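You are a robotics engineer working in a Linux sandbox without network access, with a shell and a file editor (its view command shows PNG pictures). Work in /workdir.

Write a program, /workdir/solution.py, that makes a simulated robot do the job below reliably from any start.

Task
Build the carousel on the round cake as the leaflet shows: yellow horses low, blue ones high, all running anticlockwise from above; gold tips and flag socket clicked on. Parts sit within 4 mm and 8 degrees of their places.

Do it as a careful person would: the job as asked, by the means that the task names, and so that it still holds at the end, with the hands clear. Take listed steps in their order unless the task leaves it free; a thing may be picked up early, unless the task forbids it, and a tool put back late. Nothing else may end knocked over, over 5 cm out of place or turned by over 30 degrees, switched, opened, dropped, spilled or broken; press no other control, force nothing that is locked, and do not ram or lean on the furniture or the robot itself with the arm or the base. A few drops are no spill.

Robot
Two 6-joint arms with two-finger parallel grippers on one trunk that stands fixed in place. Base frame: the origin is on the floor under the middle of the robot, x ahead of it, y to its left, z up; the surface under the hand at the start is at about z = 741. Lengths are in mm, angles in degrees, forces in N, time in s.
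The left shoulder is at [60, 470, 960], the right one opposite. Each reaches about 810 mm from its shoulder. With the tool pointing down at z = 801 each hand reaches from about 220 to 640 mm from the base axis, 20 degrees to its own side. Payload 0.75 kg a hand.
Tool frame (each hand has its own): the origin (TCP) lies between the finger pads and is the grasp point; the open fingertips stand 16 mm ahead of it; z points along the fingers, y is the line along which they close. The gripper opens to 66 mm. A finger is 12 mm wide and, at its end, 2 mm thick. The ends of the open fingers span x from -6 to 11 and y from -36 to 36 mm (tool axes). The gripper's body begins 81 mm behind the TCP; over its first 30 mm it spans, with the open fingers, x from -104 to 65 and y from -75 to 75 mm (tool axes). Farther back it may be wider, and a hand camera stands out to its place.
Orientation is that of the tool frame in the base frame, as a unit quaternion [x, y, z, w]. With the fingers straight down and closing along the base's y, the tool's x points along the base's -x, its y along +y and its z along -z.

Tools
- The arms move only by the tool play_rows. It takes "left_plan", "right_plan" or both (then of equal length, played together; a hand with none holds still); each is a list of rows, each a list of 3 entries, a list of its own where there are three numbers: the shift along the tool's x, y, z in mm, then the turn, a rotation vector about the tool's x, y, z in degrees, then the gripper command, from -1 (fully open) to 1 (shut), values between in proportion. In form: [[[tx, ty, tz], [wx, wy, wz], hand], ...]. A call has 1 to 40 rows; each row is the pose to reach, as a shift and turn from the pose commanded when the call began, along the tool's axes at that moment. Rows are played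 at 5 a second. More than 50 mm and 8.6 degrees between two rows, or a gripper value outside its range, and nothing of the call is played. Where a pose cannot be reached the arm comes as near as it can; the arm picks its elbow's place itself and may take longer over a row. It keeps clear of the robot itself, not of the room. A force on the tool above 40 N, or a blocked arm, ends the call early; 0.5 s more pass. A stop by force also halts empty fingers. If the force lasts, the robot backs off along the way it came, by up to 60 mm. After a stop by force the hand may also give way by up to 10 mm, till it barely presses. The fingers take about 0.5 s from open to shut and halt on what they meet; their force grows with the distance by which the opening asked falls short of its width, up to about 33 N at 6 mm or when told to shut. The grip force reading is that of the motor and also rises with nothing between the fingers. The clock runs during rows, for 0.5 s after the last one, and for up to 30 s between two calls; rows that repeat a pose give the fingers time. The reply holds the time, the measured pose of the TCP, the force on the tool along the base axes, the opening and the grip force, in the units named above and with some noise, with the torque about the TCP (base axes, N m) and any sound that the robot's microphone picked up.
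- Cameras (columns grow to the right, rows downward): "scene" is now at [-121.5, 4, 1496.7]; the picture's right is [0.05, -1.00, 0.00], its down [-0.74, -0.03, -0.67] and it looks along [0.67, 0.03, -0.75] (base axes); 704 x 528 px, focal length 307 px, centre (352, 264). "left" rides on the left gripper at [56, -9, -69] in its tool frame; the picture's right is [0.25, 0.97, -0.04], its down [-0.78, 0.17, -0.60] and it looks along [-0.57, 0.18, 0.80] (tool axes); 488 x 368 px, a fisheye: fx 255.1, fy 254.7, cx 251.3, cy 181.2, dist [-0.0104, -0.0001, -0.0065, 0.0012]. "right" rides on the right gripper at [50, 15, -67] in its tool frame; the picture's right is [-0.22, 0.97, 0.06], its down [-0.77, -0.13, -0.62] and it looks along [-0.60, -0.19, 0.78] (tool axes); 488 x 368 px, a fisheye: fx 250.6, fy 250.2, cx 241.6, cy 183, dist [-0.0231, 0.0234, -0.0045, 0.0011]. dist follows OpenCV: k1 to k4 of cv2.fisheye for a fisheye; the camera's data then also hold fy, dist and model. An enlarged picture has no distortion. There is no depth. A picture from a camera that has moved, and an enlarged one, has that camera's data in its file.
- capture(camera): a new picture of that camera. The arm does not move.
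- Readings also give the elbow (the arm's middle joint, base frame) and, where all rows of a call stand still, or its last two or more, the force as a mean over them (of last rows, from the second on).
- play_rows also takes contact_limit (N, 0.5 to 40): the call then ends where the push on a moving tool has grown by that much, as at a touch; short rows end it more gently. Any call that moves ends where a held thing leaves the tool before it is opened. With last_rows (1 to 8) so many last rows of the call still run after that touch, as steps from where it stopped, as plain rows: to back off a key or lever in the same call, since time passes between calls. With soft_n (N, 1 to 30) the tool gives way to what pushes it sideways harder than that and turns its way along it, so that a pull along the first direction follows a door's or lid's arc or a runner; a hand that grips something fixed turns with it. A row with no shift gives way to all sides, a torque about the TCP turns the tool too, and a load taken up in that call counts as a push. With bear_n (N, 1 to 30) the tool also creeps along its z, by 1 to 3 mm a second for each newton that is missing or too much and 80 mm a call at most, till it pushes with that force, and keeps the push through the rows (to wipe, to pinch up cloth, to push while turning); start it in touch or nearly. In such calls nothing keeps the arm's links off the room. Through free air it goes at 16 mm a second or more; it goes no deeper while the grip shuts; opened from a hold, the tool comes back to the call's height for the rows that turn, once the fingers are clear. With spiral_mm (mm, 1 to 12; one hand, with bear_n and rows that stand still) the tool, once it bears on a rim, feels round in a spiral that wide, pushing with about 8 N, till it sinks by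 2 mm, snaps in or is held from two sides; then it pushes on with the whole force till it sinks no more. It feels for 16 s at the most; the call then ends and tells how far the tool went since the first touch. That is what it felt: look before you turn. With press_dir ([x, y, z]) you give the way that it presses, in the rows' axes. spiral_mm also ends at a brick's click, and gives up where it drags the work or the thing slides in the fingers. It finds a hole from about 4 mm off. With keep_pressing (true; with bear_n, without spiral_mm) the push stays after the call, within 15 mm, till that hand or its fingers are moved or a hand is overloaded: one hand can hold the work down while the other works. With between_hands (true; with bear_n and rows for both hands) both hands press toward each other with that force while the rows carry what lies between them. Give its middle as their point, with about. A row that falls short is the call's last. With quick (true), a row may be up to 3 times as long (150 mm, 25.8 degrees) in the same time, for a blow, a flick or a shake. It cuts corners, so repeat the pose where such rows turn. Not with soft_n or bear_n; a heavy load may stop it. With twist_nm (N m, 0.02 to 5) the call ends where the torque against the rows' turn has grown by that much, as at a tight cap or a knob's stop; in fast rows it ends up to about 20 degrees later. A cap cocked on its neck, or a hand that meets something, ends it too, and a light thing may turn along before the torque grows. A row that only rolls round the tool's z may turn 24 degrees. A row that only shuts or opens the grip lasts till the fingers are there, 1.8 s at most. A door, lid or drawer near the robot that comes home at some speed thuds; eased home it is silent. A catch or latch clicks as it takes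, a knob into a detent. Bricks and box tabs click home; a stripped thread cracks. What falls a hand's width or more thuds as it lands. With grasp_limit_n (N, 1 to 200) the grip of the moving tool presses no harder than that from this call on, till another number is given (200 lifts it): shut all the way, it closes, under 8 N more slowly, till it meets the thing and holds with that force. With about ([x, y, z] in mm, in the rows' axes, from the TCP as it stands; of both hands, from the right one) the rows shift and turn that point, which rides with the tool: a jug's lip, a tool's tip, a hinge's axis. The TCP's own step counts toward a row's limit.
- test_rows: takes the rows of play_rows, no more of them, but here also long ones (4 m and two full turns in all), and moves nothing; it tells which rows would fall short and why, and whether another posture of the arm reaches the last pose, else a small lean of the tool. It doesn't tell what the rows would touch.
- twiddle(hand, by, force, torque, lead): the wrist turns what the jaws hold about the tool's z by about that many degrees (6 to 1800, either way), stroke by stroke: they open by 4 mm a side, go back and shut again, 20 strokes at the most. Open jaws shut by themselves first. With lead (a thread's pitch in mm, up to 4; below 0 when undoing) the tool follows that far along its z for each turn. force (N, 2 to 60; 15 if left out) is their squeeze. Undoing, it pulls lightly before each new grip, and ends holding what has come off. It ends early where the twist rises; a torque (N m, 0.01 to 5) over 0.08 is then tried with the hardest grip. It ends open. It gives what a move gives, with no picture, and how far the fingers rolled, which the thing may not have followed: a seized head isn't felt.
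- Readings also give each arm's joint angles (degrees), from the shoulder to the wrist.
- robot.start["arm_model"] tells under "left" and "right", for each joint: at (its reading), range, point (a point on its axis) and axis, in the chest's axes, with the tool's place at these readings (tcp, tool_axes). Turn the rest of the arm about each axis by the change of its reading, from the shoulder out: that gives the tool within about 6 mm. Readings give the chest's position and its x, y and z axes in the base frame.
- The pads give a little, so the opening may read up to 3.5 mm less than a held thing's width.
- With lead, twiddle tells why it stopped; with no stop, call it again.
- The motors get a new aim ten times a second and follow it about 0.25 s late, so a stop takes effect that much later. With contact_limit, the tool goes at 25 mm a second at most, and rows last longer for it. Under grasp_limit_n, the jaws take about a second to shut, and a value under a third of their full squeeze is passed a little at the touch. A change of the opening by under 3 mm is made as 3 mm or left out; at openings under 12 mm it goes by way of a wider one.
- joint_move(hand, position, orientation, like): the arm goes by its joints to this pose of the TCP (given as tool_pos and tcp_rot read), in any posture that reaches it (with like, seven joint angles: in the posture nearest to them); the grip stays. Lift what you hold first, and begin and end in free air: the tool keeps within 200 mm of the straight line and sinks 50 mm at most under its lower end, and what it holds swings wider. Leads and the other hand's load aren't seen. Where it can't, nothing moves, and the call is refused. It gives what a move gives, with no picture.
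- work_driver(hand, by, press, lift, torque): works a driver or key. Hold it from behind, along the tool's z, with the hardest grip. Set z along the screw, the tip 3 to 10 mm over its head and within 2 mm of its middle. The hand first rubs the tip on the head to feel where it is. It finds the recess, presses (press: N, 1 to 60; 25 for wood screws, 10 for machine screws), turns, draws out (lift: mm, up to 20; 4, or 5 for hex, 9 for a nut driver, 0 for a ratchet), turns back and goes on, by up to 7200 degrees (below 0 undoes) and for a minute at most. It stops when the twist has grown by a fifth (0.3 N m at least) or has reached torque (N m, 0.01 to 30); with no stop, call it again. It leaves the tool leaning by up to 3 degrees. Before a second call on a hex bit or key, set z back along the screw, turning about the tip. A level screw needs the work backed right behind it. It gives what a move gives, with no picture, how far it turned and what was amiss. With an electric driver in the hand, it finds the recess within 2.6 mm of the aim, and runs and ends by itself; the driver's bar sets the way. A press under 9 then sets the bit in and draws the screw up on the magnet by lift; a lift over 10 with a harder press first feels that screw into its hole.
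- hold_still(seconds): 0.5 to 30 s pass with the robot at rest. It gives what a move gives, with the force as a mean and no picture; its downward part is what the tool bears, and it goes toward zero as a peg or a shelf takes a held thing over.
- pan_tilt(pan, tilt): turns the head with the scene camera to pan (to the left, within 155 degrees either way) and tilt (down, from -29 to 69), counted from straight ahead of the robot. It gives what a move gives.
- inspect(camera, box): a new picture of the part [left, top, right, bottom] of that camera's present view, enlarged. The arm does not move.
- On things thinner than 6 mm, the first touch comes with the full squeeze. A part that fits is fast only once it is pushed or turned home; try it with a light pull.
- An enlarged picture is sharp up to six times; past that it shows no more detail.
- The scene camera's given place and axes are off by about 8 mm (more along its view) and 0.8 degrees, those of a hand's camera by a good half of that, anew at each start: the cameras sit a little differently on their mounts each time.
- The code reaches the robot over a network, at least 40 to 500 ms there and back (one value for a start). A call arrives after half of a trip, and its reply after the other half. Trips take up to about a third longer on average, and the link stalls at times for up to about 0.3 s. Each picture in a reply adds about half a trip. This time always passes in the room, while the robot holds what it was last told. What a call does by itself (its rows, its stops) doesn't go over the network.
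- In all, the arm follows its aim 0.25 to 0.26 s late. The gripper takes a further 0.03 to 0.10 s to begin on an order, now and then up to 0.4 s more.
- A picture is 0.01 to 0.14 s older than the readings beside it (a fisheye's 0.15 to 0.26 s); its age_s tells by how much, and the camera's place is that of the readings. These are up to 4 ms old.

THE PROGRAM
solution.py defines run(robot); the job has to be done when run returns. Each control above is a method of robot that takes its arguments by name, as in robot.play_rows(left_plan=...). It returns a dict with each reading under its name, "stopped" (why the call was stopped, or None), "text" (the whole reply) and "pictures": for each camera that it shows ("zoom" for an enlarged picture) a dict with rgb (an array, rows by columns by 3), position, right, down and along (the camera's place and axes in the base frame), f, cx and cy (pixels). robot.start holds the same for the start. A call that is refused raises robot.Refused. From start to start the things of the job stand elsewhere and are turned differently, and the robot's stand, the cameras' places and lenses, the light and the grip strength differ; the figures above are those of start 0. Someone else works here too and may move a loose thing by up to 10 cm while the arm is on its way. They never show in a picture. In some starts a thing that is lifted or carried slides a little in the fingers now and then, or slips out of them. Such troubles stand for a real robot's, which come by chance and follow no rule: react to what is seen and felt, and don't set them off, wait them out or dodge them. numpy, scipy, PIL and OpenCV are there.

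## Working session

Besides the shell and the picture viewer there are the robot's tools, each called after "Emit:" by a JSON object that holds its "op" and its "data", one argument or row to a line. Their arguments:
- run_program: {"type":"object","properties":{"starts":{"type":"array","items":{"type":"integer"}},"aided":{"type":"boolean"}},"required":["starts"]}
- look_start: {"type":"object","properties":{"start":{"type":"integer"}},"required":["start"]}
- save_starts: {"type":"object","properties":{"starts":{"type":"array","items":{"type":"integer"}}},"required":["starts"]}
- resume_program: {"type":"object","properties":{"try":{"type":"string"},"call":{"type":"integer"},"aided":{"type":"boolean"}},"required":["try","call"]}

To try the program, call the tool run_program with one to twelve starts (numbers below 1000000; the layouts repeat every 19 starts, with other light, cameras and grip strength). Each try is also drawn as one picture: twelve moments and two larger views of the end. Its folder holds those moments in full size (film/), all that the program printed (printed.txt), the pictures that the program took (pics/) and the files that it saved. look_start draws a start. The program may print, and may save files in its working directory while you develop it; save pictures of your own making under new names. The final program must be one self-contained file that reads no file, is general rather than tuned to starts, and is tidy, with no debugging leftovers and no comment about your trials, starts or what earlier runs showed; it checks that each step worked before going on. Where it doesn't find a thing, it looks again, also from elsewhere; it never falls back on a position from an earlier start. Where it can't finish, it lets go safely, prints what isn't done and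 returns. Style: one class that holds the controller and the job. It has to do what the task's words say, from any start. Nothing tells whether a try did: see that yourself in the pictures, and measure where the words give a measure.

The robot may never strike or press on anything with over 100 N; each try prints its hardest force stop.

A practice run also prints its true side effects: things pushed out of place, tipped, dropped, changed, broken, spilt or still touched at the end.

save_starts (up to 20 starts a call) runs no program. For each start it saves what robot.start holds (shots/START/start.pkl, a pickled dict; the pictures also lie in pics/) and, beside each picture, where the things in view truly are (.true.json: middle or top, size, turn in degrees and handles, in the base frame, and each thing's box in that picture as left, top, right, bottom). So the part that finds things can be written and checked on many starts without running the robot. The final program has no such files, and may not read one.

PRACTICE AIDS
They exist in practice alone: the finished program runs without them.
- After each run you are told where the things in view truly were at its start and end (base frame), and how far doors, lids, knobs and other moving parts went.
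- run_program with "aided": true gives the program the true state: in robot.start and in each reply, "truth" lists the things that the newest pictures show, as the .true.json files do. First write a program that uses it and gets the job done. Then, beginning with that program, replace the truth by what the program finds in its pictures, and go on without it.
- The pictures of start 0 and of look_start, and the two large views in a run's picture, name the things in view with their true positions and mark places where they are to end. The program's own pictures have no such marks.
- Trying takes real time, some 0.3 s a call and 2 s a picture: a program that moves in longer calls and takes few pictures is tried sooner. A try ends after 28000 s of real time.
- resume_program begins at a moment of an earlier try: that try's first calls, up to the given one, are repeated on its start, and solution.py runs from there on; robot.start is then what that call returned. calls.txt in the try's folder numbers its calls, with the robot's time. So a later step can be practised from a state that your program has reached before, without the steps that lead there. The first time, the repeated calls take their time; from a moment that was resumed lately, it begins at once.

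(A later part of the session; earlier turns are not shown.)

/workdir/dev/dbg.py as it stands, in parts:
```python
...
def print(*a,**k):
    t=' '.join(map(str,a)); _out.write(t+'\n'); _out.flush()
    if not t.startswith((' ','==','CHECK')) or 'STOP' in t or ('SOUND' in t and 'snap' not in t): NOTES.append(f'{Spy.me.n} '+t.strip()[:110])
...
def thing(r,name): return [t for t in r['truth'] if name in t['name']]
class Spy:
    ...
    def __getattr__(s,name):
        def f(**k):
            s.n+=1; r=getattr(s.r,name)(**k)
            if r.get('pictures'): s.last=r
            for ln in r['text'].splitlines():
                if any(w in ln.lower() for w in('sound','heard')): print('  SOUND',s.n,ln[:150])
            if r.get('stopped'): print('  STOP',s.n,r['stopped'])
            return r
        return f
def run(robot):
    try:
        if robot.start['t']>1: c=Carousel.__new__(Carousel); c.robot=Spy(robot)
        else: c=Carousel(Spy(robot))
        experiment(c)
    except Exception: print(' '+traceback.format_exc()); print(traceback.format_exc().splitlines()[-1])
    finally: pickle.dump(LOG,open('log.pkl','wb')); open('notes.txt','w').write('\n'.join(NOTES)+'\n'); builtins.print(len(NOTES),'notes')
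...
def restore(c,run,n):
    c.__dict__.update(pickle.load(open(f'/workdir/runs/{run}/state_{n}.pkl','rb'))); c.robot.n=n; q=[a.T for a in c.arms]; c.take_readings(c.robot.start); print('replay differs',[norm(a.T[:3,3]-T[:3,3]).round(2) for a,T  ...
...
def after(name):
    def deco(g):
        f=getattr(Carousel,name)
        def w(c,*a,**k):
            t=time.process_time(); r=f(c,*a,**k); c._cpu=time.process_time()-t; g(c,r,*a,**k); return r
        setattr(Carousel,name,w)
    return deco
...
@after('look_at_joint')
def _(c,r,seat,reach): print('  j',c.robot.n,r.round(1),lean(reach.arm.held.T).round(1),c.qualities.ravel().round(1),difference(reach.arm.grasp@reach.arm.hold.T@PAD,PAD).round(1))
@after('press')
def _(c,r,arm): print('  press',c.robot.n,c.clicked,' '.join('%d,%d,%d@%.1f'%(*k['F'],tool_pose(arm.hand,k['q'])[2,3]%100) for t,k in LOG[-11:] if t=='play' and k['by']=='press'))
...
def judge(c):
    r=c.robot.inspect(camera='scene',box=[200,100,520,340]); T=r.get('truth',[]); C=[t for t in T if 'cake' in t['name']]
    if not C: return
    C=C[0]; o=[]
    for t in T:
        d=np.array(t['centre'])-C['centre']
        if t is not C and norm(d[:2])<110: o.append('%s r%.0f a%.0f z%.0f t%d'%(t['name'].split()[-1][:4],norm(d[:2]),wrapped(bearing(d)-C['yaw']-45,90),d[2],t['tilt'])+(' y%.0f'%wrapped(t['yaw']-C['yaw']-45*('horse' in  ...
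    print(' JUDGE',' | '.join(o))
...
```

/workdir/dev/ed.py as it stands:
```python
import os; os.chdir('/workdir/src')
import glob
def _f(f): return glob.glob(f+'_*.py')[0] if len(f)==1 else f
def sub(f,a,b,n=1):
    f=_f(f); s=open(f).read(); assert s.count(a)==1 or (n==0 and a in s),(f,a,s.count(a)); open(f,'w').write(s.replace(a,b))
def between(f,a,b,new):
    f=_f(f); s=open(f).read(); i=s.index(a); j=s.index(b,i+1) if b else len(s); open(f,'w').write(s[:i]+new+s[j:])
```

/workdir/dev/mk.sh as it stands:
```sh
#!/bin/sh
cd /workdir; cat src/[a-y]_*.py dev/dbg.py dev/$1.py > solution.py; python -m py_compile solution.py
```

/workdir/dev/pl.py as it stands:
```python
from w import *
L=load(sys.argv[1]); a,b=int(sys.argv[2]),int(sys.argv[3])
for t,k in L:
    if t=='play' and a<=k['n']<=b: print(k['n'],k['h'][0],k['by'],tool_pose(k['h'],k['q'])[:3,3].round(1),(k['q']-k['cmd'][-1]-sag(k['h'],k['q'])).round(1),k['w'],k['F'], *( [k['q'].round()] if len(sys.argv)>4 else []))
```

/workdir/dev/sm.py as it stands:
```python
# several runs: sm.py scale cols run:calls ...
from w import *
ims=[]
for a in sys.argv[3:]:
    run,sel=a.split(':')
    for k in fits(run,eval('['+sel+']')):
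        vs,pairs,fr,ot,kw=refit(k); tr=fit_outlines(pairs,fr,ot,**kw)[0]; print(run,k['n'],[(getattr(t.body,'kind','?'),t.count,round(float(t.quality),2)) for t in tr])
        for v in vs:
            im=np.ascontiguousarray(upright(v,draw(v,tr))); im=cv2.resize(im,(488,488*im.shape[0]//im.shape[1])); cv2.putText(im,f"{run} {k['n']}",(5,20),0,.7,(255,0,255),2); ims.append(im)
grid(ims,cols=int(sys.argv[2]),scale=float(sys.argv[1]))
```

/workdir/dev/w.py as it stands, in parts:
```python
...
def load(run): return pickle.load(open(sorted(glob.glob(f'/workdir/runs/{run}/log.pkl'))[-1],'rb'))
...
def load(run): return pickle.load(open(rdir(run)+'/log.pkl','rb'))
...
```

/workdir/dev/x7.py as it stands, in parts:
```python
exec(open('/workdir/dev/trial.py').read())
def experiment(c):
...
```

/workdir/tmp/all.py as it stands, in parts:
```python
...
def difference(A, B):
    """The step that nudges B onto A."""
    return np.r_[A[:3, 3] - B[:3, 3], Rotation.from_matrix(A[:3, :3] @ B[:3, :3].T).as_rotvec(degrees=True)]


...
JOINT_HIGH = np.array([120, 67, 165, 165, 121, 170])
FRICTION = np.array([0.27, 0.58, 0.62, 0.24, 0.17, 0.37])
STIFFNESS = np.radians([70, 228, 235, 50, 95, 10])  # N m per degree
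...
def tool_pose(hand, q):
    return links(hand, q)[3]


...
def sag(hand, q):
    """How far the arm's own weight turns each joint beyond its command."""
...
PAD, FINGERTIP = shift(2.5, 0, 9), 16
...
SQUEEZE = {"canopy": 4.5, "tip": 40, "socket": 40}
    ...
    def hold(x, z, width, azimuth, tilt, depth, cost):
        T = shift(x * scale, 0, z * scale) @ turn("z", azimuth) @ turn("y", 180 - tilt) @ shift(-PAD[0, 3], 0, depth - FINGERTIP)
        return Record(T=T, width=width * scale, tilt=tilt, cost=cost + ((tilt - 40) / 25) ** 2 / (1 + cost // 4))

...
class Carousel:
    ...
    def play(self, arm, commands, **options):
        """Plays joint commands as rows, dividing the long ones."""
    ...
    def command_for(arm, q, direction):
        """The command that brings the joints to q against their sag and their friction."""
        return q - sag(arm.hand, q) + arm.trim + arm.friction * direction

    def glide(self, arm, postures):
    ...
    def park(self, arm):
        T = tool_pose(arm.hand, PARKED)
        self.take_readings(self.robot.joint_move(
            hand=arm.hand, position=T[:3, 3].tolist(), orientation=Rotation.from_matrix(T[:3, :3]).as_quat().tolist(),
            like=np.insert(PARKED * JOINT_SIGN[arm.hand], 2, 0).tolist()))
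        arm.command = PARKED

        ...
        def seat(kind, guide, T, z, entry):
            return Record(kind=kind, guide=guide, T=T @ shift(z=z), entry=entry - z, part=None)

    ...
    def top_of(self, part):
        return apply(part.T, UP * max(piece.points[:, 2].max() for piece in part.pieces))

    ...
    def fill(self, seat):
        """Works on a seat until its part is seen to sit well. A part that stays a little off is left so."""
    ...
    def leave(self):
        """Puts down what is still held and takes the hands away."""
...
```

```bash
cd /workdir/dev; cat > e1.py <<'EOF'
from ed import *
import os; os.chdir('/workdir/dev')
sub('dbg.py',"""            if r.get('pictures'): s.last=r
""","""            if r.get('pictures'): s.last=r
            if getattr(Spy,'yaw',0) and name in('play_rows',): watch_yaw(s,s.r.inspect(camera='scene',box=[200,100,520,340]) if Spy.yaw==2 else r)
""")
sub('dbg.py',"def run(robot):","""def watch_yaw(s,r):
    H=sorted(thing(r,'horse'),key=lambda t:t['centre'][0]+2*t['centre'][1]); y=[t['yaw'] for t in H]
    if y!=getattr(s,'ys',0): s.ys=y; print('   yaw',s.n,[f.name for f in traceback.extract_stack()[-8:-3] if f.name not in('w','_play','play')][-3:],y,[t['yaw'] for t in sorted(thing(r,'carousel pole'),key=lambda t:t['centre'][0]+2*t['centre'][1])])
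def run(robot):""")
sub('dbg.py',"difference(reach.arm.grasp@reach.arm.hold.T@PAD,PAD).round(1))\n@after('press')","difference(reach.arm.grasp@reach.arm.hold.T@PAD,PAD).round(1),'g%.1f'%norm((c.top_of(seat.guide.part)-seat.T[:3,3])[:2]))\n@after('press')")
EOF
python e1.py; cat > x9.py <<'EOF'
def experiment(c):
    c.clicked=False; restore(c,'035_start61',743); Spy.log=1; Spy.yaw=1
    for s in c.seats[13:]: c.fill(s)
    c.leave(); judge(c)
EOF
sh mk.sh x9; sed -n '/CHECKPOINT column/,/== .* spacer/p' ../runs/035_start124/debug.txt | cut -c1-140 | head -60
```

```text
CHECKPOINT column 151 235.4
  vb 1.02 1.09
== 158 pole left cost 1.8 tilt 60 at [574. 384. 755.] cpu 4.8
  p 161 [573.7 383.9 754.6] [-0.2 -0.   0.5  0.   0.  -0. ] [1.]
  p 165 [574.4 384.6 754.7] [-0.5 -0.3  0.2 -0.   0.  -0. ] [0.98]
 took 172 4.8 [ 0.8  0.2  0.2  0.  -2.2  0.5] [1.]
  j 178 [-6.1 -5.5 32.9] [2.2 2. ] [1.  1.  0.  0.  1.  0.1] [ 0.4  0.3  0.1  0.2  0.4 -0.1]
  j 186 [ 2.  -1.4  7.7] [-0.   0.7] [1.  1.  0.  0.  1.  0.2] [ 0.4  0.3  0.4  0.3  0.3 -0. ]
  j 193 [-0.5  0.1  5.1] [0.1 0.6] [1.  1.  0.  0.  1.  0.1] [0.3 0.3 0.4 0.3 0.2 0.1]
  j 197 [ 0.3  0.2 -4.3] [0.1 0.5] [1.  1.  0.  0.  1.  0.2] [0.2 0.3 0.6 0.2 0.2 0.3]
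pole: the pole stuck on its way down
 took 199 4.8 [ 0.2  0.7  0.5 -0.4  1.2  1. ] [0.98]
 took 208 4.8 [ 0.1  0.4 12.2 -1.9 -8.8  1.9] [0.9]
  j 216 [-29.6 -10.1  35. ] [9.9 4.2] [1.  0.5 0.4 0.  1.  1. ] [-8.2  0.3 -4.7 -1.4  1.6 -0.9]
  j 224 [-10.6  -2.5  11.6] [7.3 1.8] [1.  0.8 0.  0.  1.  0.1] [-11.1   0.5  -3.9  -1.3   8.8  -1.2]
  j 230 [-16.5  -2.7   8.6] [9.6 1.9] [1.  0.9 0.  0.  1.  0. ] [-11.1   0.6  -2.1  -1.4  18.   -1. ]
  j 238 [-20.4  -2.6   7.8] [12.   2.1] [1. 1. 0. 0. 1. 0.] [-11.    0.8  -0.3  -1.4  30.   -0.7]
  j 246 [-6.1  4.5  0.6] [ 1.9 -1.8] [0.8 0.  1.  0.  1.  0. ] [-8.2  0.5 -2.6 -1.8 31.1  1.5]
  j 253 [-17.9  -6.5   2. ] [9.7 2.1] [1.  0.3 1.  0.  1.  0. ] [-6.7 -0.1 -1.3 -2.2 40.6  0.7]
  j 259 [-11.1  -4.5   3. ] [8.2 2.2] [1.  1.  0.9 0.  1.  0. ] [-4.7  0.3  1.2 -2.3 48.2 -0.3]
  j 264 [-1.5 -0.8  0.8] [13.7  3.2] [0.9 1.  1.  0.  0.9 0. ] [-4.3  0.7  1.4 -2.4 48.5 -0.5]
  j 272 [-0.7 -0.1  1.6] [14.1  2.8] [0.9 1.  1.  0.  0.9 0. ] [-4.1  0.8  2.1 -2.4 48.6 -0.4]
  j 276 [-7.7 -7.   1. ] [26.8  5.7] [1.  1.  0.  0.  0.8 0. ] [-4.7  0.3  1.3 -2.5 49.5  0.1]
  j 280 [-2.7 -1.9  8.6] [15.4  4. ] [0.9 1.  0.9 0.  1.  0. ] [-4.5  0.3  1.1 -2.5 50.6 -0.6]
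  j 285 [-0.3  0.3  3.3] [14.7  3.3] [0.9 1.  0.9 0.  1.  0. ] [-4.2  0.8  1.7 -2.5 50.4 -0.6]
  j 289 [ 1.1 -1.8 -3.5] [24.1  4. ] [1.  1.  0.  0.  0.3 0. ] [-4.7  0.4  1.3 -2.6 47.3  0.5]
  j 296 [-3.7 -4.3  9.6] [14.4  4.5] [0.8 1.  0.9 0.  1.  0. ] [-4.6  0.5  0.  -2.4 48.  -1. ]
  j 302 [-1.4  0.   4.6] [14.2  3.9] [1.  1.  0.9 0.  1.  0. ] [-4.6  0.3  0.8 -2.4 48.2 -1. ]
  j 306 [-1.9 -1.3 -3.2] [24.1  5.5] [1. 1. 0. 0. 1. 0.] [-5.   0.2  0.5 -2.5 46.4 -0.5]
pole: the pole stuck on its way down
 took 308 4.8 [-4.8  0.3  1.2 -2.5 45.4  0.1] [0.91]
cake 0 [0. 0. 0. 0. 0. 0.]
cake 13 [ 6.7  1.3  0.   0.   0.  -2.4]
 took 317 4.8 [-4.7  0.5  1.4 -2.4 47.6 -1.1] [0.9]
 took 319 4.8 [-4.8  0.6  1.2 -2.7 43.  -0.2] [0.97]
  down 324 [337. -36. 784.]
  vb 1.02 1.09
== 330 pole right cost 17.8 tilt 75 at [336.  75. 752.] cpu 6.6
  p 333 [336.2  74.5 752.2] [-0.1  0.2  1.2 -0.   0.   0. ] [0.98]
  p 337 [336.6  74.6 752.2] [-0.2  0.1  1.4 -0.1  0.   0. ] [0.97]
 took 342 4.8 [-0.7  0.1  2.  -0.  -0.3  0.6] [1.]
  j 349 [ 1.3 -0.4 17.2] [0.  0.5] [1. 1. 1. 0. 1. 1.] [-0.6 -0.   2.2 -0.1  0.1  0.7]
  j 357 [-0.2  0.2  4.5] [0.3 0.5] [1. 1. 1. 0. 1. 1.] [-0.4 -0.   2.4 -0.2  0.1  0.7]
  j 361 [ 0.1  0.1 -5.9] [-0.   0.5] [1.  1.  1.  0.  1.  0.9] [ 1.   0.   2.8 -0.2  0.3  0.6]
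  end 367 [ 0.5  0.8 -0.4  1.3 -0.4 -0. ] [0.9 1. ] ([548.0, 1.0, 861.0], 1, -57.0, [787.0, 934.0])
CHECKPOINT pole 367 578.3
  vb 1.02 1.09
== 374 pole left cost 1.5 tilt 44 at [574. 443. 755.] cpu 3.6
  p 377 [575.  443.2 754.8] [-0.5 -0.2  0.  -0.   0.1 -0. ] [0.99]
  p 381 [575.5 444.  754.8] [-0.7 -0.6 -0.  -0.1  0.1 -0. ] [0.99]
 took 385 4.5 [-0.9 -0.2 -0.3 -0.  -0.1 -0.2] [0.98]
  j 391 [-1.  -2.5 18.5] [0.4 0.2] [1. 1. 1. 0. 1. 1.] [-1.3  0.1 -0.2  0.2  0.3 -0.3]
  j 399 [1.1 0.1 5.4] [0.1 0.2] [1. 1. 1. 1. 1. 1.] [-0.9  0.2  0.3  0.3  0.2 -0.2]
  j 406 [0.1 0.2 4.1] [-0.   0.1] [1. 1. 1. 1. 1. 1.] [-0.7  0.2  0.9  0.4  0.2 -0.1]
  j 410 [ 0.3 -0.3 -5.1] [0.2 0.2] [1. 1. 1. 1. 1. 1.] [-0.3  0.2  1.3  0.5  0.2 -0.1]
  end 416 [ 0.4 -0.4  0.5 -1.1 -0.7  0. ] [1. 1.] ([558.0, 93.0, 861.0], 1, 142.0, [787.0, 934.0])
CHECKPOINT pole 416 665.9
  vb 1.02 1.09
== 423 pole left cost 1.5 tilt 38 at [575. 501. 755.] cpu 2.7
  p 426 [575.8 502.2 754.7] [-0.5 -0.5  0.2 -0.1  0.1 -0. ] [1.]
```

Emit:
{"op": "resume_program", "data": {
  "try": "035_start61",
  "call": 743,
  "aided": true
}}

```text
start 61: the program ran to its end; ended at 1726 s after 358 calls; force stops 0; side effects: none; picture: runs/036_start61/film.png
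truly, at the start (base frame, mm): round mint cake middle [481.0, -22.0, 784.0], turned -104.0 degrees; striped column middle [355.0, -247.0, 841.0], turned 95.0 degrees; carousel pole middle [643.0, 318.0, 822.0], turned -108.0 degrees; sugar horse middle [501.0, 356.0, 793.0], turned -61.0 degrees; carousel pole middle [618.0, 267.0, 822.0], turned -115.0 degrees; tall spacer middle [554.0, 357.0, 787.0], turned 31.0 degrees; sugar horse middle [432.0, 372.0, 793.0], turned 166.0 degrees; carousel pole middle [594.0, 216.0, 822.0], turned -115.0 degrees; short spacer middle [527.0, 264.0, 777.0], turned -177.0 degrees; sugar horse middle [389.0, 283.0, 793.0], turned -167.0 degrees; carousel pole middle [570.0, 165.0, 822.0], turned -114.0 degrees; tall spacer middle [504.0, 209.0, 787.0], turned 19.0 degrees; sugar horse middle [461.0, 243.0, 793.0], turned -179.0 degrees; carousel canopy middle [444.0, -346.0, 791.0], turned 79.0 degrees; sugar flag middle [324.0, -407.0, 778.0], turned -101.0 degrees; pole tip middle [318.0, -227.0, 779.0], turned -95.0 degrees
truly, at the end (base frame, mm): round mint cake middle [481.0, -22.0, 784.0], turned -103.0 degrees; striped column middle [481.0, -22.0, 873.0], turned 53.0 degrees; carousel pole middle [428.0, -53.0, 855.0], turned -159.0 degrees; short spacer middle [533.0, 9.0, 823.0], turned -19.0 degrees; sugar horse middle [428.0, -53.0, 852.0], turned -62.0 degrees; tall spacer middle [513.0, -75.0, 833.0], turned -37.0 degrees; sugar horse middle [449.0, 31.0, 871.0], turned -148.0 degrees; carousel pole middle [512.0, -74.0, 855.0], turned -139.0 degrees; short spacer middle [428.0, -53.0, 823.0], turned -137.0 degrees; sugar horse middle [533.0, 9.0, 852.0], turned 121.0 degrees; tall spacer middle [449.0,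 31.0, 833.0], turned 57.0 degrees; sugar horse middle [513.0, -75.0, 871.0], turned 30.0 degrees; carousel canopy middle [481.0, -22.0, 928.0], turned 75.0 degrees; sugar flag middle [482.0, -19.0, 992.0], turned 78.0 degrees; pole tip middle [533.0, 10.0, 925.0], turned -43.0 degrees; pole tip middle [449.0, 31.0, 925.0], turned 131.0 degrees
3 notes
```

```bash
cd /workdir/runs/036_start61; grep -E "yaw|==|press" debug.txt | cut -c1-150 | head -90
```

```text
   yaw 744 ['fill', 'clear_hands', 'glide'] [-59.0, 32.0, -149.0, 121.0] [-152.0, -129.0, 177.0, 177.0]
== 750 canopy right cost 1.5 tilt 44 at [ 444. -349.  771.] cpu 1.0
   yaw 793 ['insert', 'thread_canopy', 'step'] [-59.0, 32.0, -149.0, 122.0] [-155.0, -130.0, 178.0, 177.0]
   yaw 798 ['insert', 'thread_canopy', 'step'] [-60.0, 32.0, -149.0, 122.0] [-159.0, -131.0, 178.0, 178.0]
   yaw 810 ['insert', 'thread_canopy', 'step'] [-61.0, 32.0, -149.0, 122.0] [-160.0, -138.0, 177.0, 178.0]
   yaw 816 ['insert', 'thread_canopy', 'step'] [-61.0, 31.0, -149.0, 122.0] [-159.0, -140.0, 177.0, 178.0]
   yaw 817 ['insert', 'thread_canopy', 'step'] [-61.0, 32.0, -149.0, 122.0] [-159.0, -140.0, 177.0, 177.0]
== 836 tip right cost 1.8 tilt 25 at [ 262. -364.  770.] cpu 2.5
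   yaw 857 ['engage', 'carry_to', 'step'] [-61.0, 31.0, -149.0, 122.0] [-159.0, -139.0, 178.0, 178.0]
   yaw 860 ['fit', 'insert', 'press'] [-61.0, 31.0, -149.0, 121.0] [-159.0, -139.0, 178.0, 178.0]
   yaw 862 ['fit', 'insert', 'press'] [-61.0, 31.0, -148.0, 121.0] [-159.0, -139.0, 178.0, 178.0]
  press 863 True 0,0,3@43.5 0,-1,5@42.1 -6,-4,5@37.4 2,1,1@38.3
== 875 tip right cost 1.5 tilt 38 at [ 318. -230.  770.] cpu 1.8
  press 902 True 0,0,4@39.1 0,1,6@37.7 0,-1,8@32.8 -5,-5,-2@34.6
   yaw 903 ['fit', 'let_go', 'open_to'] [-62.0, 31.0, -148.0, 121.0] [-159.0, -139.0, 178.0, 178.0]
== 914 tip right cost 1.8 tilt 32 at [ 322. -344.  770.] cpu 1.2
   yaw 941 ['fit', 'insert', 'press'] [-62.0, 30.0, -148.0, 121.0] [-159.0, -139.0, 178.0, 178.0]
   yaw 943 ['fit', 'insert', 'press'] [-63.0, 30.0, -148.0, 121.0] [-159.0, -138.0, 178.0, 178.0]
  press 943 True -4,-4,1@45.9 -2,-3,6@44.7 -5,-3,6@42.9 -2,-2,9@41.3 -3,-1,10@40.1 -3,-3,12@35.8 -1,-1,0@38.5
== 954 tip right cost 1.7 tilt 38 at [ 287. -301.  770.] cpu 0.6
   yaw 996 ['engage', 'carry_to', 'step'] [-62.0, 30.0, -148.0, 121.0] [-160.0, -139.0, 177.0, 178.0]
   yaw 1000 ['fit', 'insert', 'press'] [-62.0, 30.0, -149.0, 121.0] [-159.0, -139.0, 177.0, 178.0]
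  press 1004 True -4,-5,3@42.2 0,0,5@41.8 2,2,8@39.6 0,0,11@37.3 1,0,11@32.6 -4,-4,-1@34.9
== 1016 socket right cost 1.6 tilt 38 at [ 340. -310.  770.] cpu 0.6
   yaw 1049 ['fit', 'insert', 'press'] [-62.0, 30.0, -148.0, 121.0] [-159.0, -139.0, 177.0, 178.0]
  press 1053 True 0,0,2@88.2 1,1,4@86.1 0,0,7@84.3 3,4,10@83.2 0,-1,11@82.4 0,0,15@82.1 -2,-3,21@85.1 -3,-2,-1@85.9
== 1064 flag right cost 1.8 tilt 44 at [ 324. -406.  751.] cpu 0.2
```

```bash
cd /workdir/dev; python pl.py 124 172 232 q | cut -c1-130; python sm.py 0.45 6 124:178,193,197,216
```

```text
173 r open_to [ 244.4 -471.  1117.6] [-0.6  0.  -0.6  0.3 -0.1 -0.7] 65.9 [3.6, 0.4, 3.5] [ -1. -35. 110.   0. 100.  -1.]
174 r glide [ 554.1 -132.6  912.4] [-0.1 -0.7  0.3 -0.1 -0.1  0.2] 65.9 [-9.8, -4.7, 1.2] [ 21.  42.  67.  51.  61. -91.]
175 l glide [538.    3.8 974.6] [-0.1  0.1 -3.  -0.6  1.3  1.7] 4.8 [2.1, -2.7, 3.8] [-58.  58.  28.  53.  73. -79.]
179 l step [540.9   5.5 948. ] [ 0.3  0.  -2.3 -0.4  0.8  1.2] 4.8 [2.7, -4.6, 3.7] [-58.  59.  33.  56.  71. -83.]
180 l step [540.2   6.1 940. ] [ 0.2  1.  -0.7 -0.1  0.1  0.2] 4.8 [14.0, -21.7, -1.7] [-58.  59.  35.  57.  70. -85.]
181 l step [540.8   7.  944.9] [ 0.1  0.7  0.2  0.3 -0.1 -0.3] 4.8 [12.2, -18.6, -1.4] [-58.  58.  35.  57.  70. -85.]
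182 l step [540.9   5.2 951.3] [ 0.2  0.4 -0.4 -0.   0.1  0.4] 4.8 [-6.4, 12.3, -2.4] [-58.  58.  34.  57.  70. -84.]
183 l step [541.1   5.5 949.2] [ 0.2 -0.  -1.2  0.   0.2  0.4] 4.8 [4.6, -5.7, 2.4] [-58.  58.  34.  57.  70. -84.]
187 l step [538.8   5.7 940.2] [ 0.3  1.2 -1.  -0.1  0.1  0.8] 4.8 [15.2, -22.0, -0.9] [-58.  58.  36.  57.  69. -85.]
188 l step [538.5   7.3 941.7] [-0.2  0.9 -0.2  0.1 -0.2  0.2] 4.8 [11.5, -16.5, -2.3] [-58.  58.  37.  58.  70. -86.]
189 l step [538.8   6.4 948.5] [-0.2  0.9 -0.2 -0.1  0.3  0.2] 4.8 [-2.9, 3.6, -4.2] [-58.  58.  35.  57.  70. -85.]
190 l step [538.9   6.6 946.5] [-0.1  0.7 -1.1 -0.2  0.4  0.5] 4.8 [8.2, -14.1, -1.0] [-58.  58.  36.  57.  70. -85.]
194 l step [539.6   6.5 937.1] [-0.1 -0.9 -0.3 -0.1 -0.2  0.5] 4.8 [2.6, -5.1, 2.8] [-58.  58.  37.  58.  69. -87.]
198 l step [541.1   5.3 931.1] [ 0.5 -1.  -0.1 -0.1 -0.   0.7] 4.8 [1.6, -2.6, 3.5] [-58.  59.  37.  59.  69. -88.]
200 l step [542.3   4.3 956.8] [-0.   1.3 -1.5 -0.   0.6  0.5] 4.8 [-5.2, 7.6, -3.8] [-58.  59.  32.  57.  71. -84.]
201 l glide [ 240.8  469.9 1120.6] [-0.   0.1 -0.8 -0.1  0.2  0. ] 4.8 [4.9, -2.0, 4.4] [  0. -36. 110.  -0. 100.   0.]
203 r glide [ 243.3 -472.9 1120. ] [-0.4  0.2 -0.6  0.2 -0.1 -1.1] 65.9 [4.5, 1.5, 4.9] [ -1. -35. 110.  -0. 100.  -1.]
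209 r glide [ 515.7 -131.8  910.6] [-0.3 -0.8  0.9  0.2  0.  -0.4] 65.9 [-8.6, -4.8, 2.3] [ 25.  29.  90.  58.  41. -89.]
210 l glide [530.4   2.9 964.9] [ 0.1  0.8 -0.7 -0.4 -0.2  1. ] 4.8 [14.2, -22.6, 0.4] [-57.  56.  31.  45.  72. -77.]
217 l step [540.6   5.1 940.1] [ 0.1 -0.9 -0.6  0.1  0.2  0.5] 4.8 [1.9, -2.8, 3.7] [-58.  56.  40.  60.  66. -88.]
218 l step [541.7   4.8 940.1] [-0.4 -0.7 -0.   0.3  0.   0.2] 4.8 [-12.9, 17.6, 1.5] [-58.  57.  40.  60.  66. -88.]
219 l step [542.2   5.6 935.2] [-0.3 -0.7 -0.7  0.4 -0.3 -0.1] 4.8 [2.0, -3.8, 3.5] [-57.  57.  40.  60.  66. -88.]
220 l step [542.3   6.4 935.8] [-0.2 -0.7  0.4  0.5 -0.3 -0.3] 4.8 [-8.1, 12.0, 0.7] [-57.  57.  40.  60.  66. -88.]
221 l step [542.4   6.  936.5] [-0.1 -0.8  0.4  0.7 -0.3 -0.3] 4.8 [-3.9, 8.0, -0.4] [-58.  57.  40.  60.  66. -88.]
225 l step [540.5   5.8 933.1] [ 0.2 -1.1 -0.5  0.4 -0.1  0.2] 4.8 [3.5, -4.2, 4.4] [-59.  57.  45.  70.  65. -96.]
226 l step [540.5   6.5 933. ] [-0.2 -1.2  0.4  0.4 -0.1 -0.2] 4.8 [-10.3, 15.7, 3.1] [-59.  57.  45.  69.  66. -96.]
227 l step [540.6   6.6 932.2] [-0.  -1.2  0.1  0.2  0.1 -0.1] 4.8 [-6.6, 11.3, 3.3] [-59.  57.  45.  69.  66. -96.]
231 l step [540.8   7.2 930.5] [ 0.2 -1.  -0.9  0.3  0.1  0.6] 4.8 [1.9, -1.7, 5.7] [ -60.   59.   47.   81.   67. -105.]
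232 l step [540.9   7.5 928.7] [-0.2 -0.3 -0.5  1.1  0.1 -0.2] 4.8 [8.8, -15.2, 1.7] [ -60.   59.   48.   82.   67. -106.]
124 178 [('pole', 243, 1.0), ('pole', 231, 0.99), ('pole', 67, 0.0), ('?', 0, 0.0), ('?', 68, 1.0), ('?', 45, 0.1)]
124 193 [('pole', 245, 1.0), ('pole', 244, 1.0), ('pole', 38, 0.0), ('?', 0, 0.0), ('?', 73, 1.0), ('?', 33, 0.12)]
124 197 [('pole', 246, 1.0), ('pole', 224, 1.0), ('pole', 19, 0.0), ('?', 0, 0.0), ('?', 38, 0.97), ('?', 19, 0.26)]
124 216 [('pole', 347, 1.0), ('pole', 201, 0.55), ('pole', 112, 0.44), ('?', 0, 0.0), ('?', 56, 0.98), ('?', 44, 1.0)]
```

View /workdir/tmp/a.png

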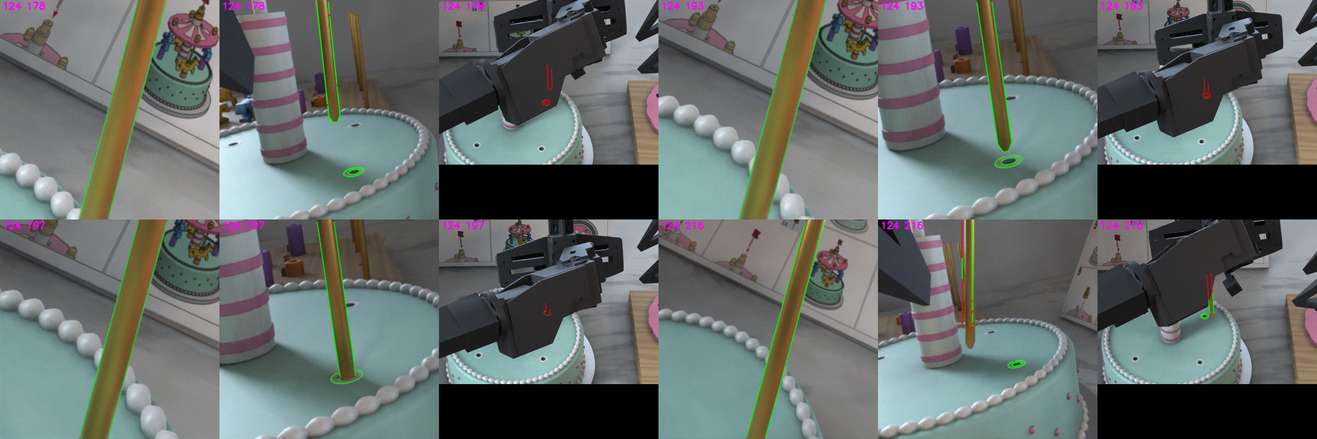

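```bash
cd /workdir/dev; sed -n '760,764p' ../runs/035_start61/calls.txt | cut -c1-200; ls ../runs/035_start61 | grep -v -E "^fit_|^state_"; cat > k14.py <<'EOF'
from w import *
D=[]
for ri,d in enumerate(sorted(glob.glob('/workdir/runs/035_start*'))):
    for t,k in load(d.split('/')[-1]):
        if t=='play' and k['by'] in('step','glide'):
            cm=np.r_[[k['c0']],k['cmd']]; last=cm[-1]-cm[max(-len(cm),-5)]
            D.append((ri*2+(k['h']=='left'),k['q'],k['q']-k['q0'],last,k['q']-k['cmd'][-1]-sag(k['h'],k['q']),sag(k['h'],k['q']),k['by']))
for j in range(6):
    rows=np.array([(a,abs(s[j]),np.sign(l[j]),r[j],abs(s[1]),q[2]) for a,q,m,l,r,s,b in D if abs(m[j])>.6 and abs(l[j])>.3 and m[j]*l[j]>0 and b=='step'])
    print('joint',j,len(rows))
    key=rows[:,1] if j in(1,2,3,4) else rows[:,4]
    e=np.percentile(key,[0,10,30,50,70,90,100])
    for lo,hi in zip(e,e[1:]):
        m=(key>=lo)&(key<=hi); up,dn=rows[m&(rows[:,2]>0),3],rows[m&(rows[:,2]<0),3]
        print('   sag %.2f-%.2f  fr %.2f  mid %.2f  sd %.2f %.2f'%(lo,hi,(np.median(dn)-np.median(up))/2,(np.median(dn)+np.median(up))/2,up.std(),dn.std()))
EOF
python k14.py
```

```text
760 1257.0 s inspect
761 1257.2 s inspect
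762 1257.2 s inspect
763 1258.9 s play_rows
764 1260.3 s play_rows
calls.txt
debug.txt
film
film.png
log.pkl
notes.txt
pics
printed.txt
solution.py
joint 0 49
   sag 0.53-0.71  fr nan  mid nan  sd nan 0.15
   sag 0.71-0.94  fr 0.27  mid -0.03  sd 0.15 0.10
   sag 0.94-1.06  fr 0.30  mid 0.01  sd 0.06 0.05
   sag 1.06-1.19  fr 0.26  mid 0.03  sd 0.06 0.12
   sag 1.19-1.49  fr 0.32  mid 0.02  sd 0.12 0.13
   sag 1.49-1.52  fr 0.57  mid -0.35  sd 0.16 0.03
joint 1 1996
   sag 0.49-0.76  fr 0.46  mid 0.03  sd 0.14 0.18
   sag 0.76-1.03  fr 0.61  mid 0.05  sd 0.14 0.16
   sag 1.03-1.18  fr 0.71  mid 0.04  sd 0.13 0.16
   sag 1.18-1.28  fr 0.76  mid 0.01  sd 0.14 0.16
   sag 1.28-1.39  fr 0.81  mid 0.02  sd 0.13 0.17
   sag 1.39-1.61  fr 0.87  mid -0.01  sd 0.19 0.24
joint 2 1462
   sag 0.10-0.50  fr 0.40  mid 0.01  sd 0.20 0.19
   sag 0.50-0.62  fr 0.44  mid -0.03  sd 0.24 0.27
   sag 0.62-0.67  fr 0.44  mid -0.07  sd 0.28 0.38
   sag 0.67-0.71  fr 0.44  mid -0.09  sd 0.29 0.30
   sag 0.71-0.75  fr 0.42  mid -0.11  sd 0.32 0.33
   sag 0.75-0.81  fr 0.40  mid -0.18  sd 0.32 0.40
joint 3 1682
   sag 0.00-0.15  fr 0.09  mid 0.01  sd 0.32 0.43
   sag 0.15-0.23  fr 0.08  mid -0.00  sd 0.28 0.35
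   sag 0.23-0.28  fr 0.10  mid -0.01  sd 0.30 0.25
   sag 0.28-0.34  fr 0.10  mid 0.00  sd 0.27 0.25
   sag 0.34-0.39  fr 0.10  mid -0.02  sd 0.24 0.22
   sag 0.39-0.56  fr 0.09  mid 0.02  sd 0.26 0.27
joint 4 2244
   sag 0.00-0.05  fr 0.08  mid 0.02  sd 0.22 0.19
   sag 0.05-0.14  fr 0.06  mid 0.02  sd 0.23 0.21
   sag 0.14-0.23  fr 0.06  mid 0.01  sd 0.22 0.23
   sag 0.23-0.29  fr 0.07  mid 0.04  sd 0.22 0.26
   sag 0.29-0.36  fr 0.07  mid -0.01  sd 0.23 0.28
   sag 0.36-0.45  fr 0.06  mid -0.08  sd 0.26 0.28
joint 5 2058
   sag 0.49-0.78  fr 0.30  mid -0.05  sd 0.37 0.31
   sag 0.78-1.06  fr 0.33  mid -0.00  sd 0.31 0.27
   sag 1.06-1.20  fr 0.29  mid 0.01  sd 0.31 0.31
   sag 1.20-1.29  fr 0.24  mid 0.02  sd 0.30 0.31
   sag 1.29-1.40  fr 0.29  mid -0.01  sd 0.36 0.34
   sag 1.40-1.61  fr 0.19  mid 0.02  sd 0.39 0.33
numpy/_core/fromnumeric.py:3860: RuntimeWarning: Mean of empty slice.
  return _methods._mean(a, axis=axis, dtype=dtype,
numpy/_core/_methods.py:144: RuntimeWarning: invalid value encountered in scalar divide
  ret = ret.dtype.type(ret / rcount)
numpy/_core/_methods.py:222: RuntimeWarning: Degrees of freedom <= 0 for slice
  ret = _var(a, axis=axis, dtype=dtype, out=out, ddof=ddof,
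numpy/_core/_methods.py:180: RuntimeWarning: invalid value encountered in divide
  arrmean = um.true_divide(arrmean, div, out=arrmean,
numpy/_core/_methods.py:214: RuntimeWarning: invalid value encountered in scalar divide
  ret = ret.dtype.type(ret / rcount)
```

```bash
cd /workdir/dev; cat > k14.py <<'EOF'
from w import *
import warnings; warnings.simplefilter('ignore')
D=[];FR=[]
for ri,d in enumerate(sorted(glob.glob('/workdir/runs/03[35]_start*'))):
    for t,k in load(d.split('/')[-1]):
        if t=='play' and k['by'] in('step','glide'):
            cm=np.r_[[k['c0']],k['cmd']]; last=cm[-1]-cm[max(-len(cm),-5)]
            D.append((ri*2+(k['h']=='left'),k['q'],k['q']-k['q0'],last,k['q']-k['cmd'][-1]-sag(k['h'],k['q']),sag(k['h'],k['q']),k['by'])); FR.append(np.r_[k['fr'],k['trim']])
print(np.percentile(FR,[5,50,95],0))
for j in range(6):
    rows=np.array([(a,abs(s[j]),np.sign(l[j]),r[j],abs(s[1]),q[2]) for a,q,m,l,r,s,b in D if abs(m[j])>(.2 if j==0 else .5) and abs(l[j])>(.1 if j==0 else .25) and m[j]*l[j]>0 and b=='step'])
    a=rows[:,0].astype(int); n=a.max()+1; sg=rows[:,1] if j in(1,2,3,4) else rows[:,4]; m=np.median(sg)
    def f(x): return -rows[:,2]*x[a]*(1+x[-1]*(sg-m))+x[n+a]+x[-2]*(1/np.sin(np.radians(rows[:,5]-11.2))-1.3)+x[-3]*(sg-m)-rows[:,3]
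    x=least_squares(lambda x:np.r_[f(x),x*.01],np.r_[np.full(n,.3),np.zeros(n+3)],loss='soft_l1',f_scale=.15).x
    print(j,len(rows),'sag med %.2f slope %.2f stretch %.2f sagcorr %.2f'%(m,x[-1],x[-2],x[-3]),'fr',np.percentile(x[:n],[5,50,95]),'trim',np.percentile(x[n:2*n],[5,50,95]),'res mad %.3f'%(1.48*np.median(abs(f(x)))))
EOF
python k14.py
```

```text
[[ 0.24  0.52  0.37  0.12  0.09  0.22 -0.05 -0.18 -0.14 -0.15 -0.1  -0.18]
 [ 0.29  0.64  0.5   0.16  0.15  0.32  0.    0.    0.01  0.    0.01  0.  ]
 [ 0.36  0.8   0.57  0.23  0.22  0.43  0.06  0.18  0.18  0.14  0.16  0.14]]
0 737 sag med 1.14 slope 0.02 stretch -0.01 sagcorr 0.00 fr [0.2  0.29 0.35] trim [-0.04  0.    0.04] res mad 0.079
1 3661 sag med 1.16 slope 0.64 stretch 0.01 sagcorr -0.09 fr [0.68 0.73 0.77] trim [-0.    0.03  0.07] res mad 0.128
2 3029 sag med 0.66 slope 0.24 stretch 0.00 sagcorr -0.38 fr [0.31 0.42 0.5 ] trim [-0.15 -0.09 -0.01] res mad 0.233
3 3266 sag med 0.29 slope 1.42 stretch 0.03 sagcorr -0.07 fr [0.   0.08 0.18] trim [-0.05 -0.    0.05] res mad 0.254
4 4155 sag med 0.23 slope 1.55 stretch -0.10 sagcorr -0.13 fr [0.01 0.08 0.12] trim [-0.07 -0.    0.04] res mad 0.238
5 3897 sag med 1.20 slope -0.31 stretch 0.00 sagcorr 0.03 fr [0.17 0.26 0.37] trim [-0.06  0.    0.07] res mad 0.279
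```

```bash
cd /workdir/dev; cat > e1.py <<'EOF'
from ed import *
sub('a','FRICTION = np.array([0.27, 0.58, 0.62, 0.24, 0.17, 0.37])','FRICTION = np.array([0.3, 0.73, 0.55, 0.2, 0.17, 0.35])')
sub('m','''against their sag and their friction."""
        return q - sag(arm.hand, q) + arm.trim + arm.friction * direction
''','''against their sag and their friction; the shoulder's grows with its load."""
        droop = sag(arm.hand, q)
        return q - droop + arm.trim + arm.friction * direction * [1, 0.26 + 0.64 * abs(droop[1]), 1, 1, 1, 1]
''')
EOF
python e1.py; cat > x10.py <<'EOF'
def experiment(c):
    t0=c.robot.start['t']
    run,n=min([('035_start61',743,1226.8),('035_start117',738,1358.9),('035_start58',727,1334.1)],key=lambda r:abs(r[2]-t0))[:2]
    c.clicked=False; restore(c,run,n); Spy.yaw=1
    L=[k for t,k in pickle.load(open(f'/workdir/runs/{run}/log.pkl','rb')) if t=='play' and k['n']>n]
    for k,nx in zip(L,L[1:]):
        a=c.arms[k['h']=='right']; c.robot.n=k['n']-1; o={}
        if norm(a.command-k['c0'])>1e-6: c.park(a)
        if k['by']=='open_to':
            if nx['held'] and not k['held'] and nx['h']==k['h']: a.grip=1.0; o=dict(grasp_limit_n=SQUEEZE.get(nx['held'],22)); print('==',nx['held'])
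            else: a.grip=float(np.clip(1-k['w']/33,-1,1))
        y=getattr(c.robot,'ys',0); c.play(a,list(k['cmd']),**o)
        if y!=c.robot.ys: print('      by',k['by'],k['held'],(tool_pose(a.hand,a.q)-tool_pose(a.hand,k['q0']))[:3,3].round(1),'off',(tool_pose(a.hand,a.q)-tool_pose(a.hand,k['q']))[:3,3].round(1))
        if k['held']=='flag': break
EOF
sh mk.sh x10
```

```text
(no output)
```

Emit:
{"op": "resume_program", "data": {
  "try": "035_start61",
  "call": 743,
  "aided": true
}}

```text
start 61: the program ran to its end; ended at 1627 s after 187 calls; force stops 0; side effects: carousel flag is still touched; picture: runs/037_start61/film.png
truly, at the start (base frame, mm): round mint cake middle [481.0, -22.0, 784.0], turned -104.0 degrees; striped column middle [355.0, -247.0, 841.0], turned 95.0 degrees; carousel pole middle [643.0, 318.0, 822.0], turned -108.0 degrees; sugar horse middle [501.0, 356.0, 793.0], turned -61.0 degrees; carousel pole middle [618.0, 267.0, 822.0], turned -115.0 degrees; tall spacer middle [554.0, 357.0, 787.0], turned 31.0 degrees; sugar horse middle [432.0, 372.0, 793.0], turned 166.0 degrees; carousel pole middle [594.0, 216.0, 822.0], turned -115.0 degrees; short spacer middle [527.0, 264.0, 777.0], turned -177.0 degrees; sugar horse middle [389.0, 283.0, 793.0], turned -167.0 degrees; carousel pole middle [570.0, 165.0, 822.0], turned -114.0 degrees; tall spacer middle [504.0, 209.0, 787.0], turned 19.0 degrees; sugar horse middle [461.0, 243.0, 793.0], turned -179.0 degrees; carousel canopy middle [444.0, -346.0, 791.0], turned 79.0 degrees; sugar flag middle [324.0, -407.0, 778.0], turned -101.0 degrees; pole tip middle [318.0, -227.0, 779.0], turned -95.0 degrees
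truly, at the end (base frame, mm): round mint cake middle [481.0, -22.0, 784.0], turned -104.0 degrees; striped column middle [481.0, -22.0, 873.0], turned 60.0 degrees; carousel pole middle [428.0, -53.0, 855.0], turned -156.0 degrees; short spacer middle [534.0, 9.0, 823.0], turned -16.0 degrees; sugar horse middle [428.0, -53.0, 852.0], turned -67.0 degrees; sugar horse middle [449.0, 30.0, 871.0], turned -151.0 degrees; short spacer middle [428.0, -54.0, 823.0], turned -145.0 degrees; sugar horse middle [534.0, 8.0, 852.0], turned 125.0 degrees; carousel pole middle [449.0, 30.0, 855.0], turned 177.0 degrees; tall spacer middle [449.0, 29.0, 833.0], turned 52.0 degrees; sugar horse middle [512.0, -75.0, 871.0], turned 32.0 degrees; carousel canopy middle [480.0, -23.0, 928.0], turned 75.0 degrees; sugar flag middle [323.0, -408.0, 824.0], turned -103.0 degrees; pole tip middle [534.0, 7.0, 925.0], turned -44.0 degrees; pole tip middle [451.0, 30.0, 925.0], turned 129.0 degrees; pole tip middle [511.0, -75.0, 925.0], turned 13.0 degrees
1 notes
```

Emit:
{"op": "resume_program", "data": {
  "try": "035_start117",
  "call": 738,
  "aided": true
}}

```text
start 117: the program ran to its end; ended at 1786 s after 178 calls; force stops 0; side effects: carousel flag is still touched; picture: runs/038_start117/film.png
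truly, at the start (base frame, mm): round mint cake middle [437.0, 11.0, 784.0], turned -3.0 degrees; striped column middle [370.0, -214.0, 844.0], turned -46.0 degrees; carousel pole middle [672.0, 326.0, 824.0], turned -115.0 degrees; short spacer middle [587.0, 299.0, 776.0], turned 50.0 degrees; sugar horse middle [462.0, 373.0, 793.0], turned -103.0 degrees; carousel pole middle [645.0, 268.0, 824.0], turned -116.0 degrees; tall spacer middle [619.0, 350.0, 786.0], turned 10.0 degrees; sugar horse middle [519.0, 385.0, 793.0], turned -147.0 degrees; carousel pole middle [618.0, 219.0, 824.0], turned -147.0 degrees; short spacer middle [530.0, 265.0, 776.0], turned -104.0 degrees; sugar horse middle [473.0, 276.0, 793.0], turned -146.0 degrees; carousel pole middle [590.0, 166.0, 824.0], turned -115.0 degrees; tall spacer middle [521.0, 178.0, 786.0], turned 6.0 degrees; sugar horse middle [411.0, 258.0, 793.0], turned -43.0 degrees; carousel canopy middle [469.0, -315.0, 791.0], turned 147.0 degrees; sugar flag middle [345.0, -386.0, 777.0], turned -83.0 degrees
truly, at the end (base frame, mm): round mint cake middle [436.0, 11.0, 784.0], turned -3.0 degrees; striped column middle [437.0, 12.0, 878.0], turned 53.0 degrees; carousel pole middle [393.0, 60.0, 858.0], turned -137.0 degrees; short spacer middle [484.0, 56.0, 825.0], turned -20.0 degrees; sugar horse middle [485.0, 55.0, 856.0], turned 127.0 degrees; carousel pole middle [485.0, 55.0, 858.0], turned -149.0 degrees; tall spacer middle [480.0, -36.0, 835.0], turned -88.0 degrees; sugar horse middle [393.0, 60.0, 876.0], turned -138.0 degrees; carousel pole middle [388.0, -32.0, 858.0], turned -172.0 degrees; short spacer middle [388.0, -32.0, 825.0], turned 4.0 degrees; sugar horse middle [387.0, -32.0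, 856.0], turned -49.0 degrees; carousel pole middle [480.0, -37.0, 858.0], turned -150.0 degrees; tall spacer middle [392.0, 60.0, 835.0], turned -23.0 degrees; sugar horse middle [479.0, -37.0, 876.0], turned 42.0 degrees; carousel canopy middle [437.0, 12.0, 936.0], turned -93.0 degrees; sugar flag middle [345.0, -384.0, 824.0], turned -84.0 degrees
1 notes
```

```bash
cd /workdir/runs; for d in 037* 038*; do echo $d; grep -E "yaw|==|by |SOUND" $d/debug.txt | sed -e "s/\['[^]]*\]//" -e 's/\.0,//g' -e 's/\.0\]/]/g' | tr -s ' ' | awk '/^ yaw/{printf "%s",$0;next}{print}' | cut -c1-150; done
```

```text
037_start61
 yaw 747 [-59 32 -149 121] [-152 177 177] by open_to None [ 0.5 0.3 -1.1] off [-0.3 0. -0.1]
== canopy
== tip
 yaw 827 [-59 32 -149 123] [-155 177 177] SOUND 827 heard: snap
 by press tip [-1.7 0.3 -5.3] off [-0.6 0.2 0.2]
== tip
 yaw 867 [-59 32 -148 123] [-155 177 178] by press tip [-0.5 0.4 -2.9] off [-0.1 1.2 1.3]
 yaw 869 [-59 31 -148 123] [-155 177 178] SOUND 869 heard: snap
 by press tip [ 0. 0. -4.] off [-0. -0.2 0.1]
 yaw 870 [-60 31 -148 123] [-155 177 178] by press tip [ 0.4 -0.2 4. ] off [-0.6 -0.7 1.6]
== tip
 yaw 915 [-60 32 -148 123] [-155 177 177] by press tip [2.5 0. 1.2] off [1.4 0.2 2.1]
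 yaw 916 [-61 31 -148 124] [-155 177 177] by press tip [1.1 1.4 1.6] off [2.3 0.6 3.5]
 yaw 917 [-62 31 -148 124] [-156 177 178] by press tip [2.4 0.3 3.1] off [2.6 0.7 7. ]
 yaw 919 [-67 32 -148 123] [-155 177 177] by open_to None [ 3.4 -0.5 7.2] off [ 2.9 -1.1 6.4]
== tip
 yaw 955 [-67 32 -149 123] [-155 177 177] by step tip [-0.7 -0.2 -5.8] off [-0.9 -0.6 -1.2]
 yaw 959 [-67 32 -150 123] [-156 177 178] by press tip [-1.8 -1.8 -4. ] off [-0.7 -0.7 -0.6]
 yaw 961 [-67 32 -151 123] [-156 177 177] by press tip [ 0.6 0.4 -1.3] off [ 0.3 0. -0.2]
 SOUND 962 heard: snap
== socket
 yaw 1015 [-67 32 -151 125] [-156 177 177] SOUND 1015 heard: snap
 by press socket [ 1.2 -0.7 2.7] off [ 0.8 -0.1 3.5]
== flag
038_start117
 yaw 742 [-49 42 -139 132] [-173 -148 -136 -150] by open_to None [-0. -0. -0.1] off [0. 0. 0.1]
== canopy
 yaw 785 [-49 41 -139 132] [-173 -150 -136 -150] by step canopy [ 0.4 -0.6 -0.2] off [ 1.3 -0. 1.3]
== tip
 yaw 830 [-49 42 -139 132] [-173 -150 -138 -150] by press tip [ 0.6 0.5 -1.8] off [0. 0.8 0.2]
 yaw 833 [-49 43 -139 132] [-173 -150 -138 -150] SOUND 833 heard: snap
 by press tip [-0.2 -0. -4.3] off [ 1.3 -0.4 -0.1]
== tip
 yaw 870 [-50 43 -139 132] [-173 -150 -138 -150] by press tip [ 0.9 -0.2 0.4] off [1. 0.6 3.6]
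 yaw 872 [-50 43 -138 132] [-173 -150 -138 -150] by press tip [-2.1 3.2 3.5] off [0.4 1.4 7.8]
== tip
 SOUND 910 heard: snap
== tip
 yaw 947 [-50 43 -139 132] [-172 -150 -138 -150] by step tip [-0.4 0.2 -7.1] off [-0.1 -0.4 0.2]
 yaw 950 [-50 43 -138 132] [-172 -150 -138 -150] by press tip [-1.5 0.5 -1. ] off [-0.9 0.5 -0.1]
 yaw 953 [-50 43 -138 125] [-172 -150 -138 -149] by press tip [ 0.4 0.1 -1.6] off [0.5 0.5 0.3]
 SOUND 954 heard: snap
== socket
 yaw 998 [-49 42 -138 127] [-172 -150 -137 -149] by press socket [ 1.7 -1.8 -2.9] off [-1.2 0.2 -1.7]
 SOUND 1000 heard: snap
== flag
```

```bash
cd /workdir/dev; grep -oh " g[0-9.]*$" ../runs/036_start61/debug.txt | tr -d 'g\n'; echo; ls ../runs/035_start124 | grep -E "fit_020"; python sm.py 0.5 5 124:199,205,206,207,208
```

```text
 0.7 1.2 1.2 1.2 1.0 1.1 1.2 1.3 0.7 1.0 0.7 1.2 0.7 0.7 1.0 3.5 4.1 4.0 1.3 1.4 0.9 0.5 0.5 0.5 1.9 1.1 0.1 0.0 0.0 1.3 1.9 1.5
fit_0206.pkl
fit_0207.pkl
fit_0208.pkl
124 199 [('pole', 254, 0.98)]
124 206 [('pole', 253, 0.61)]
124 207 [('pole', 199, 0.81)]
124 208 [('pole', 164, 0.9)]
```

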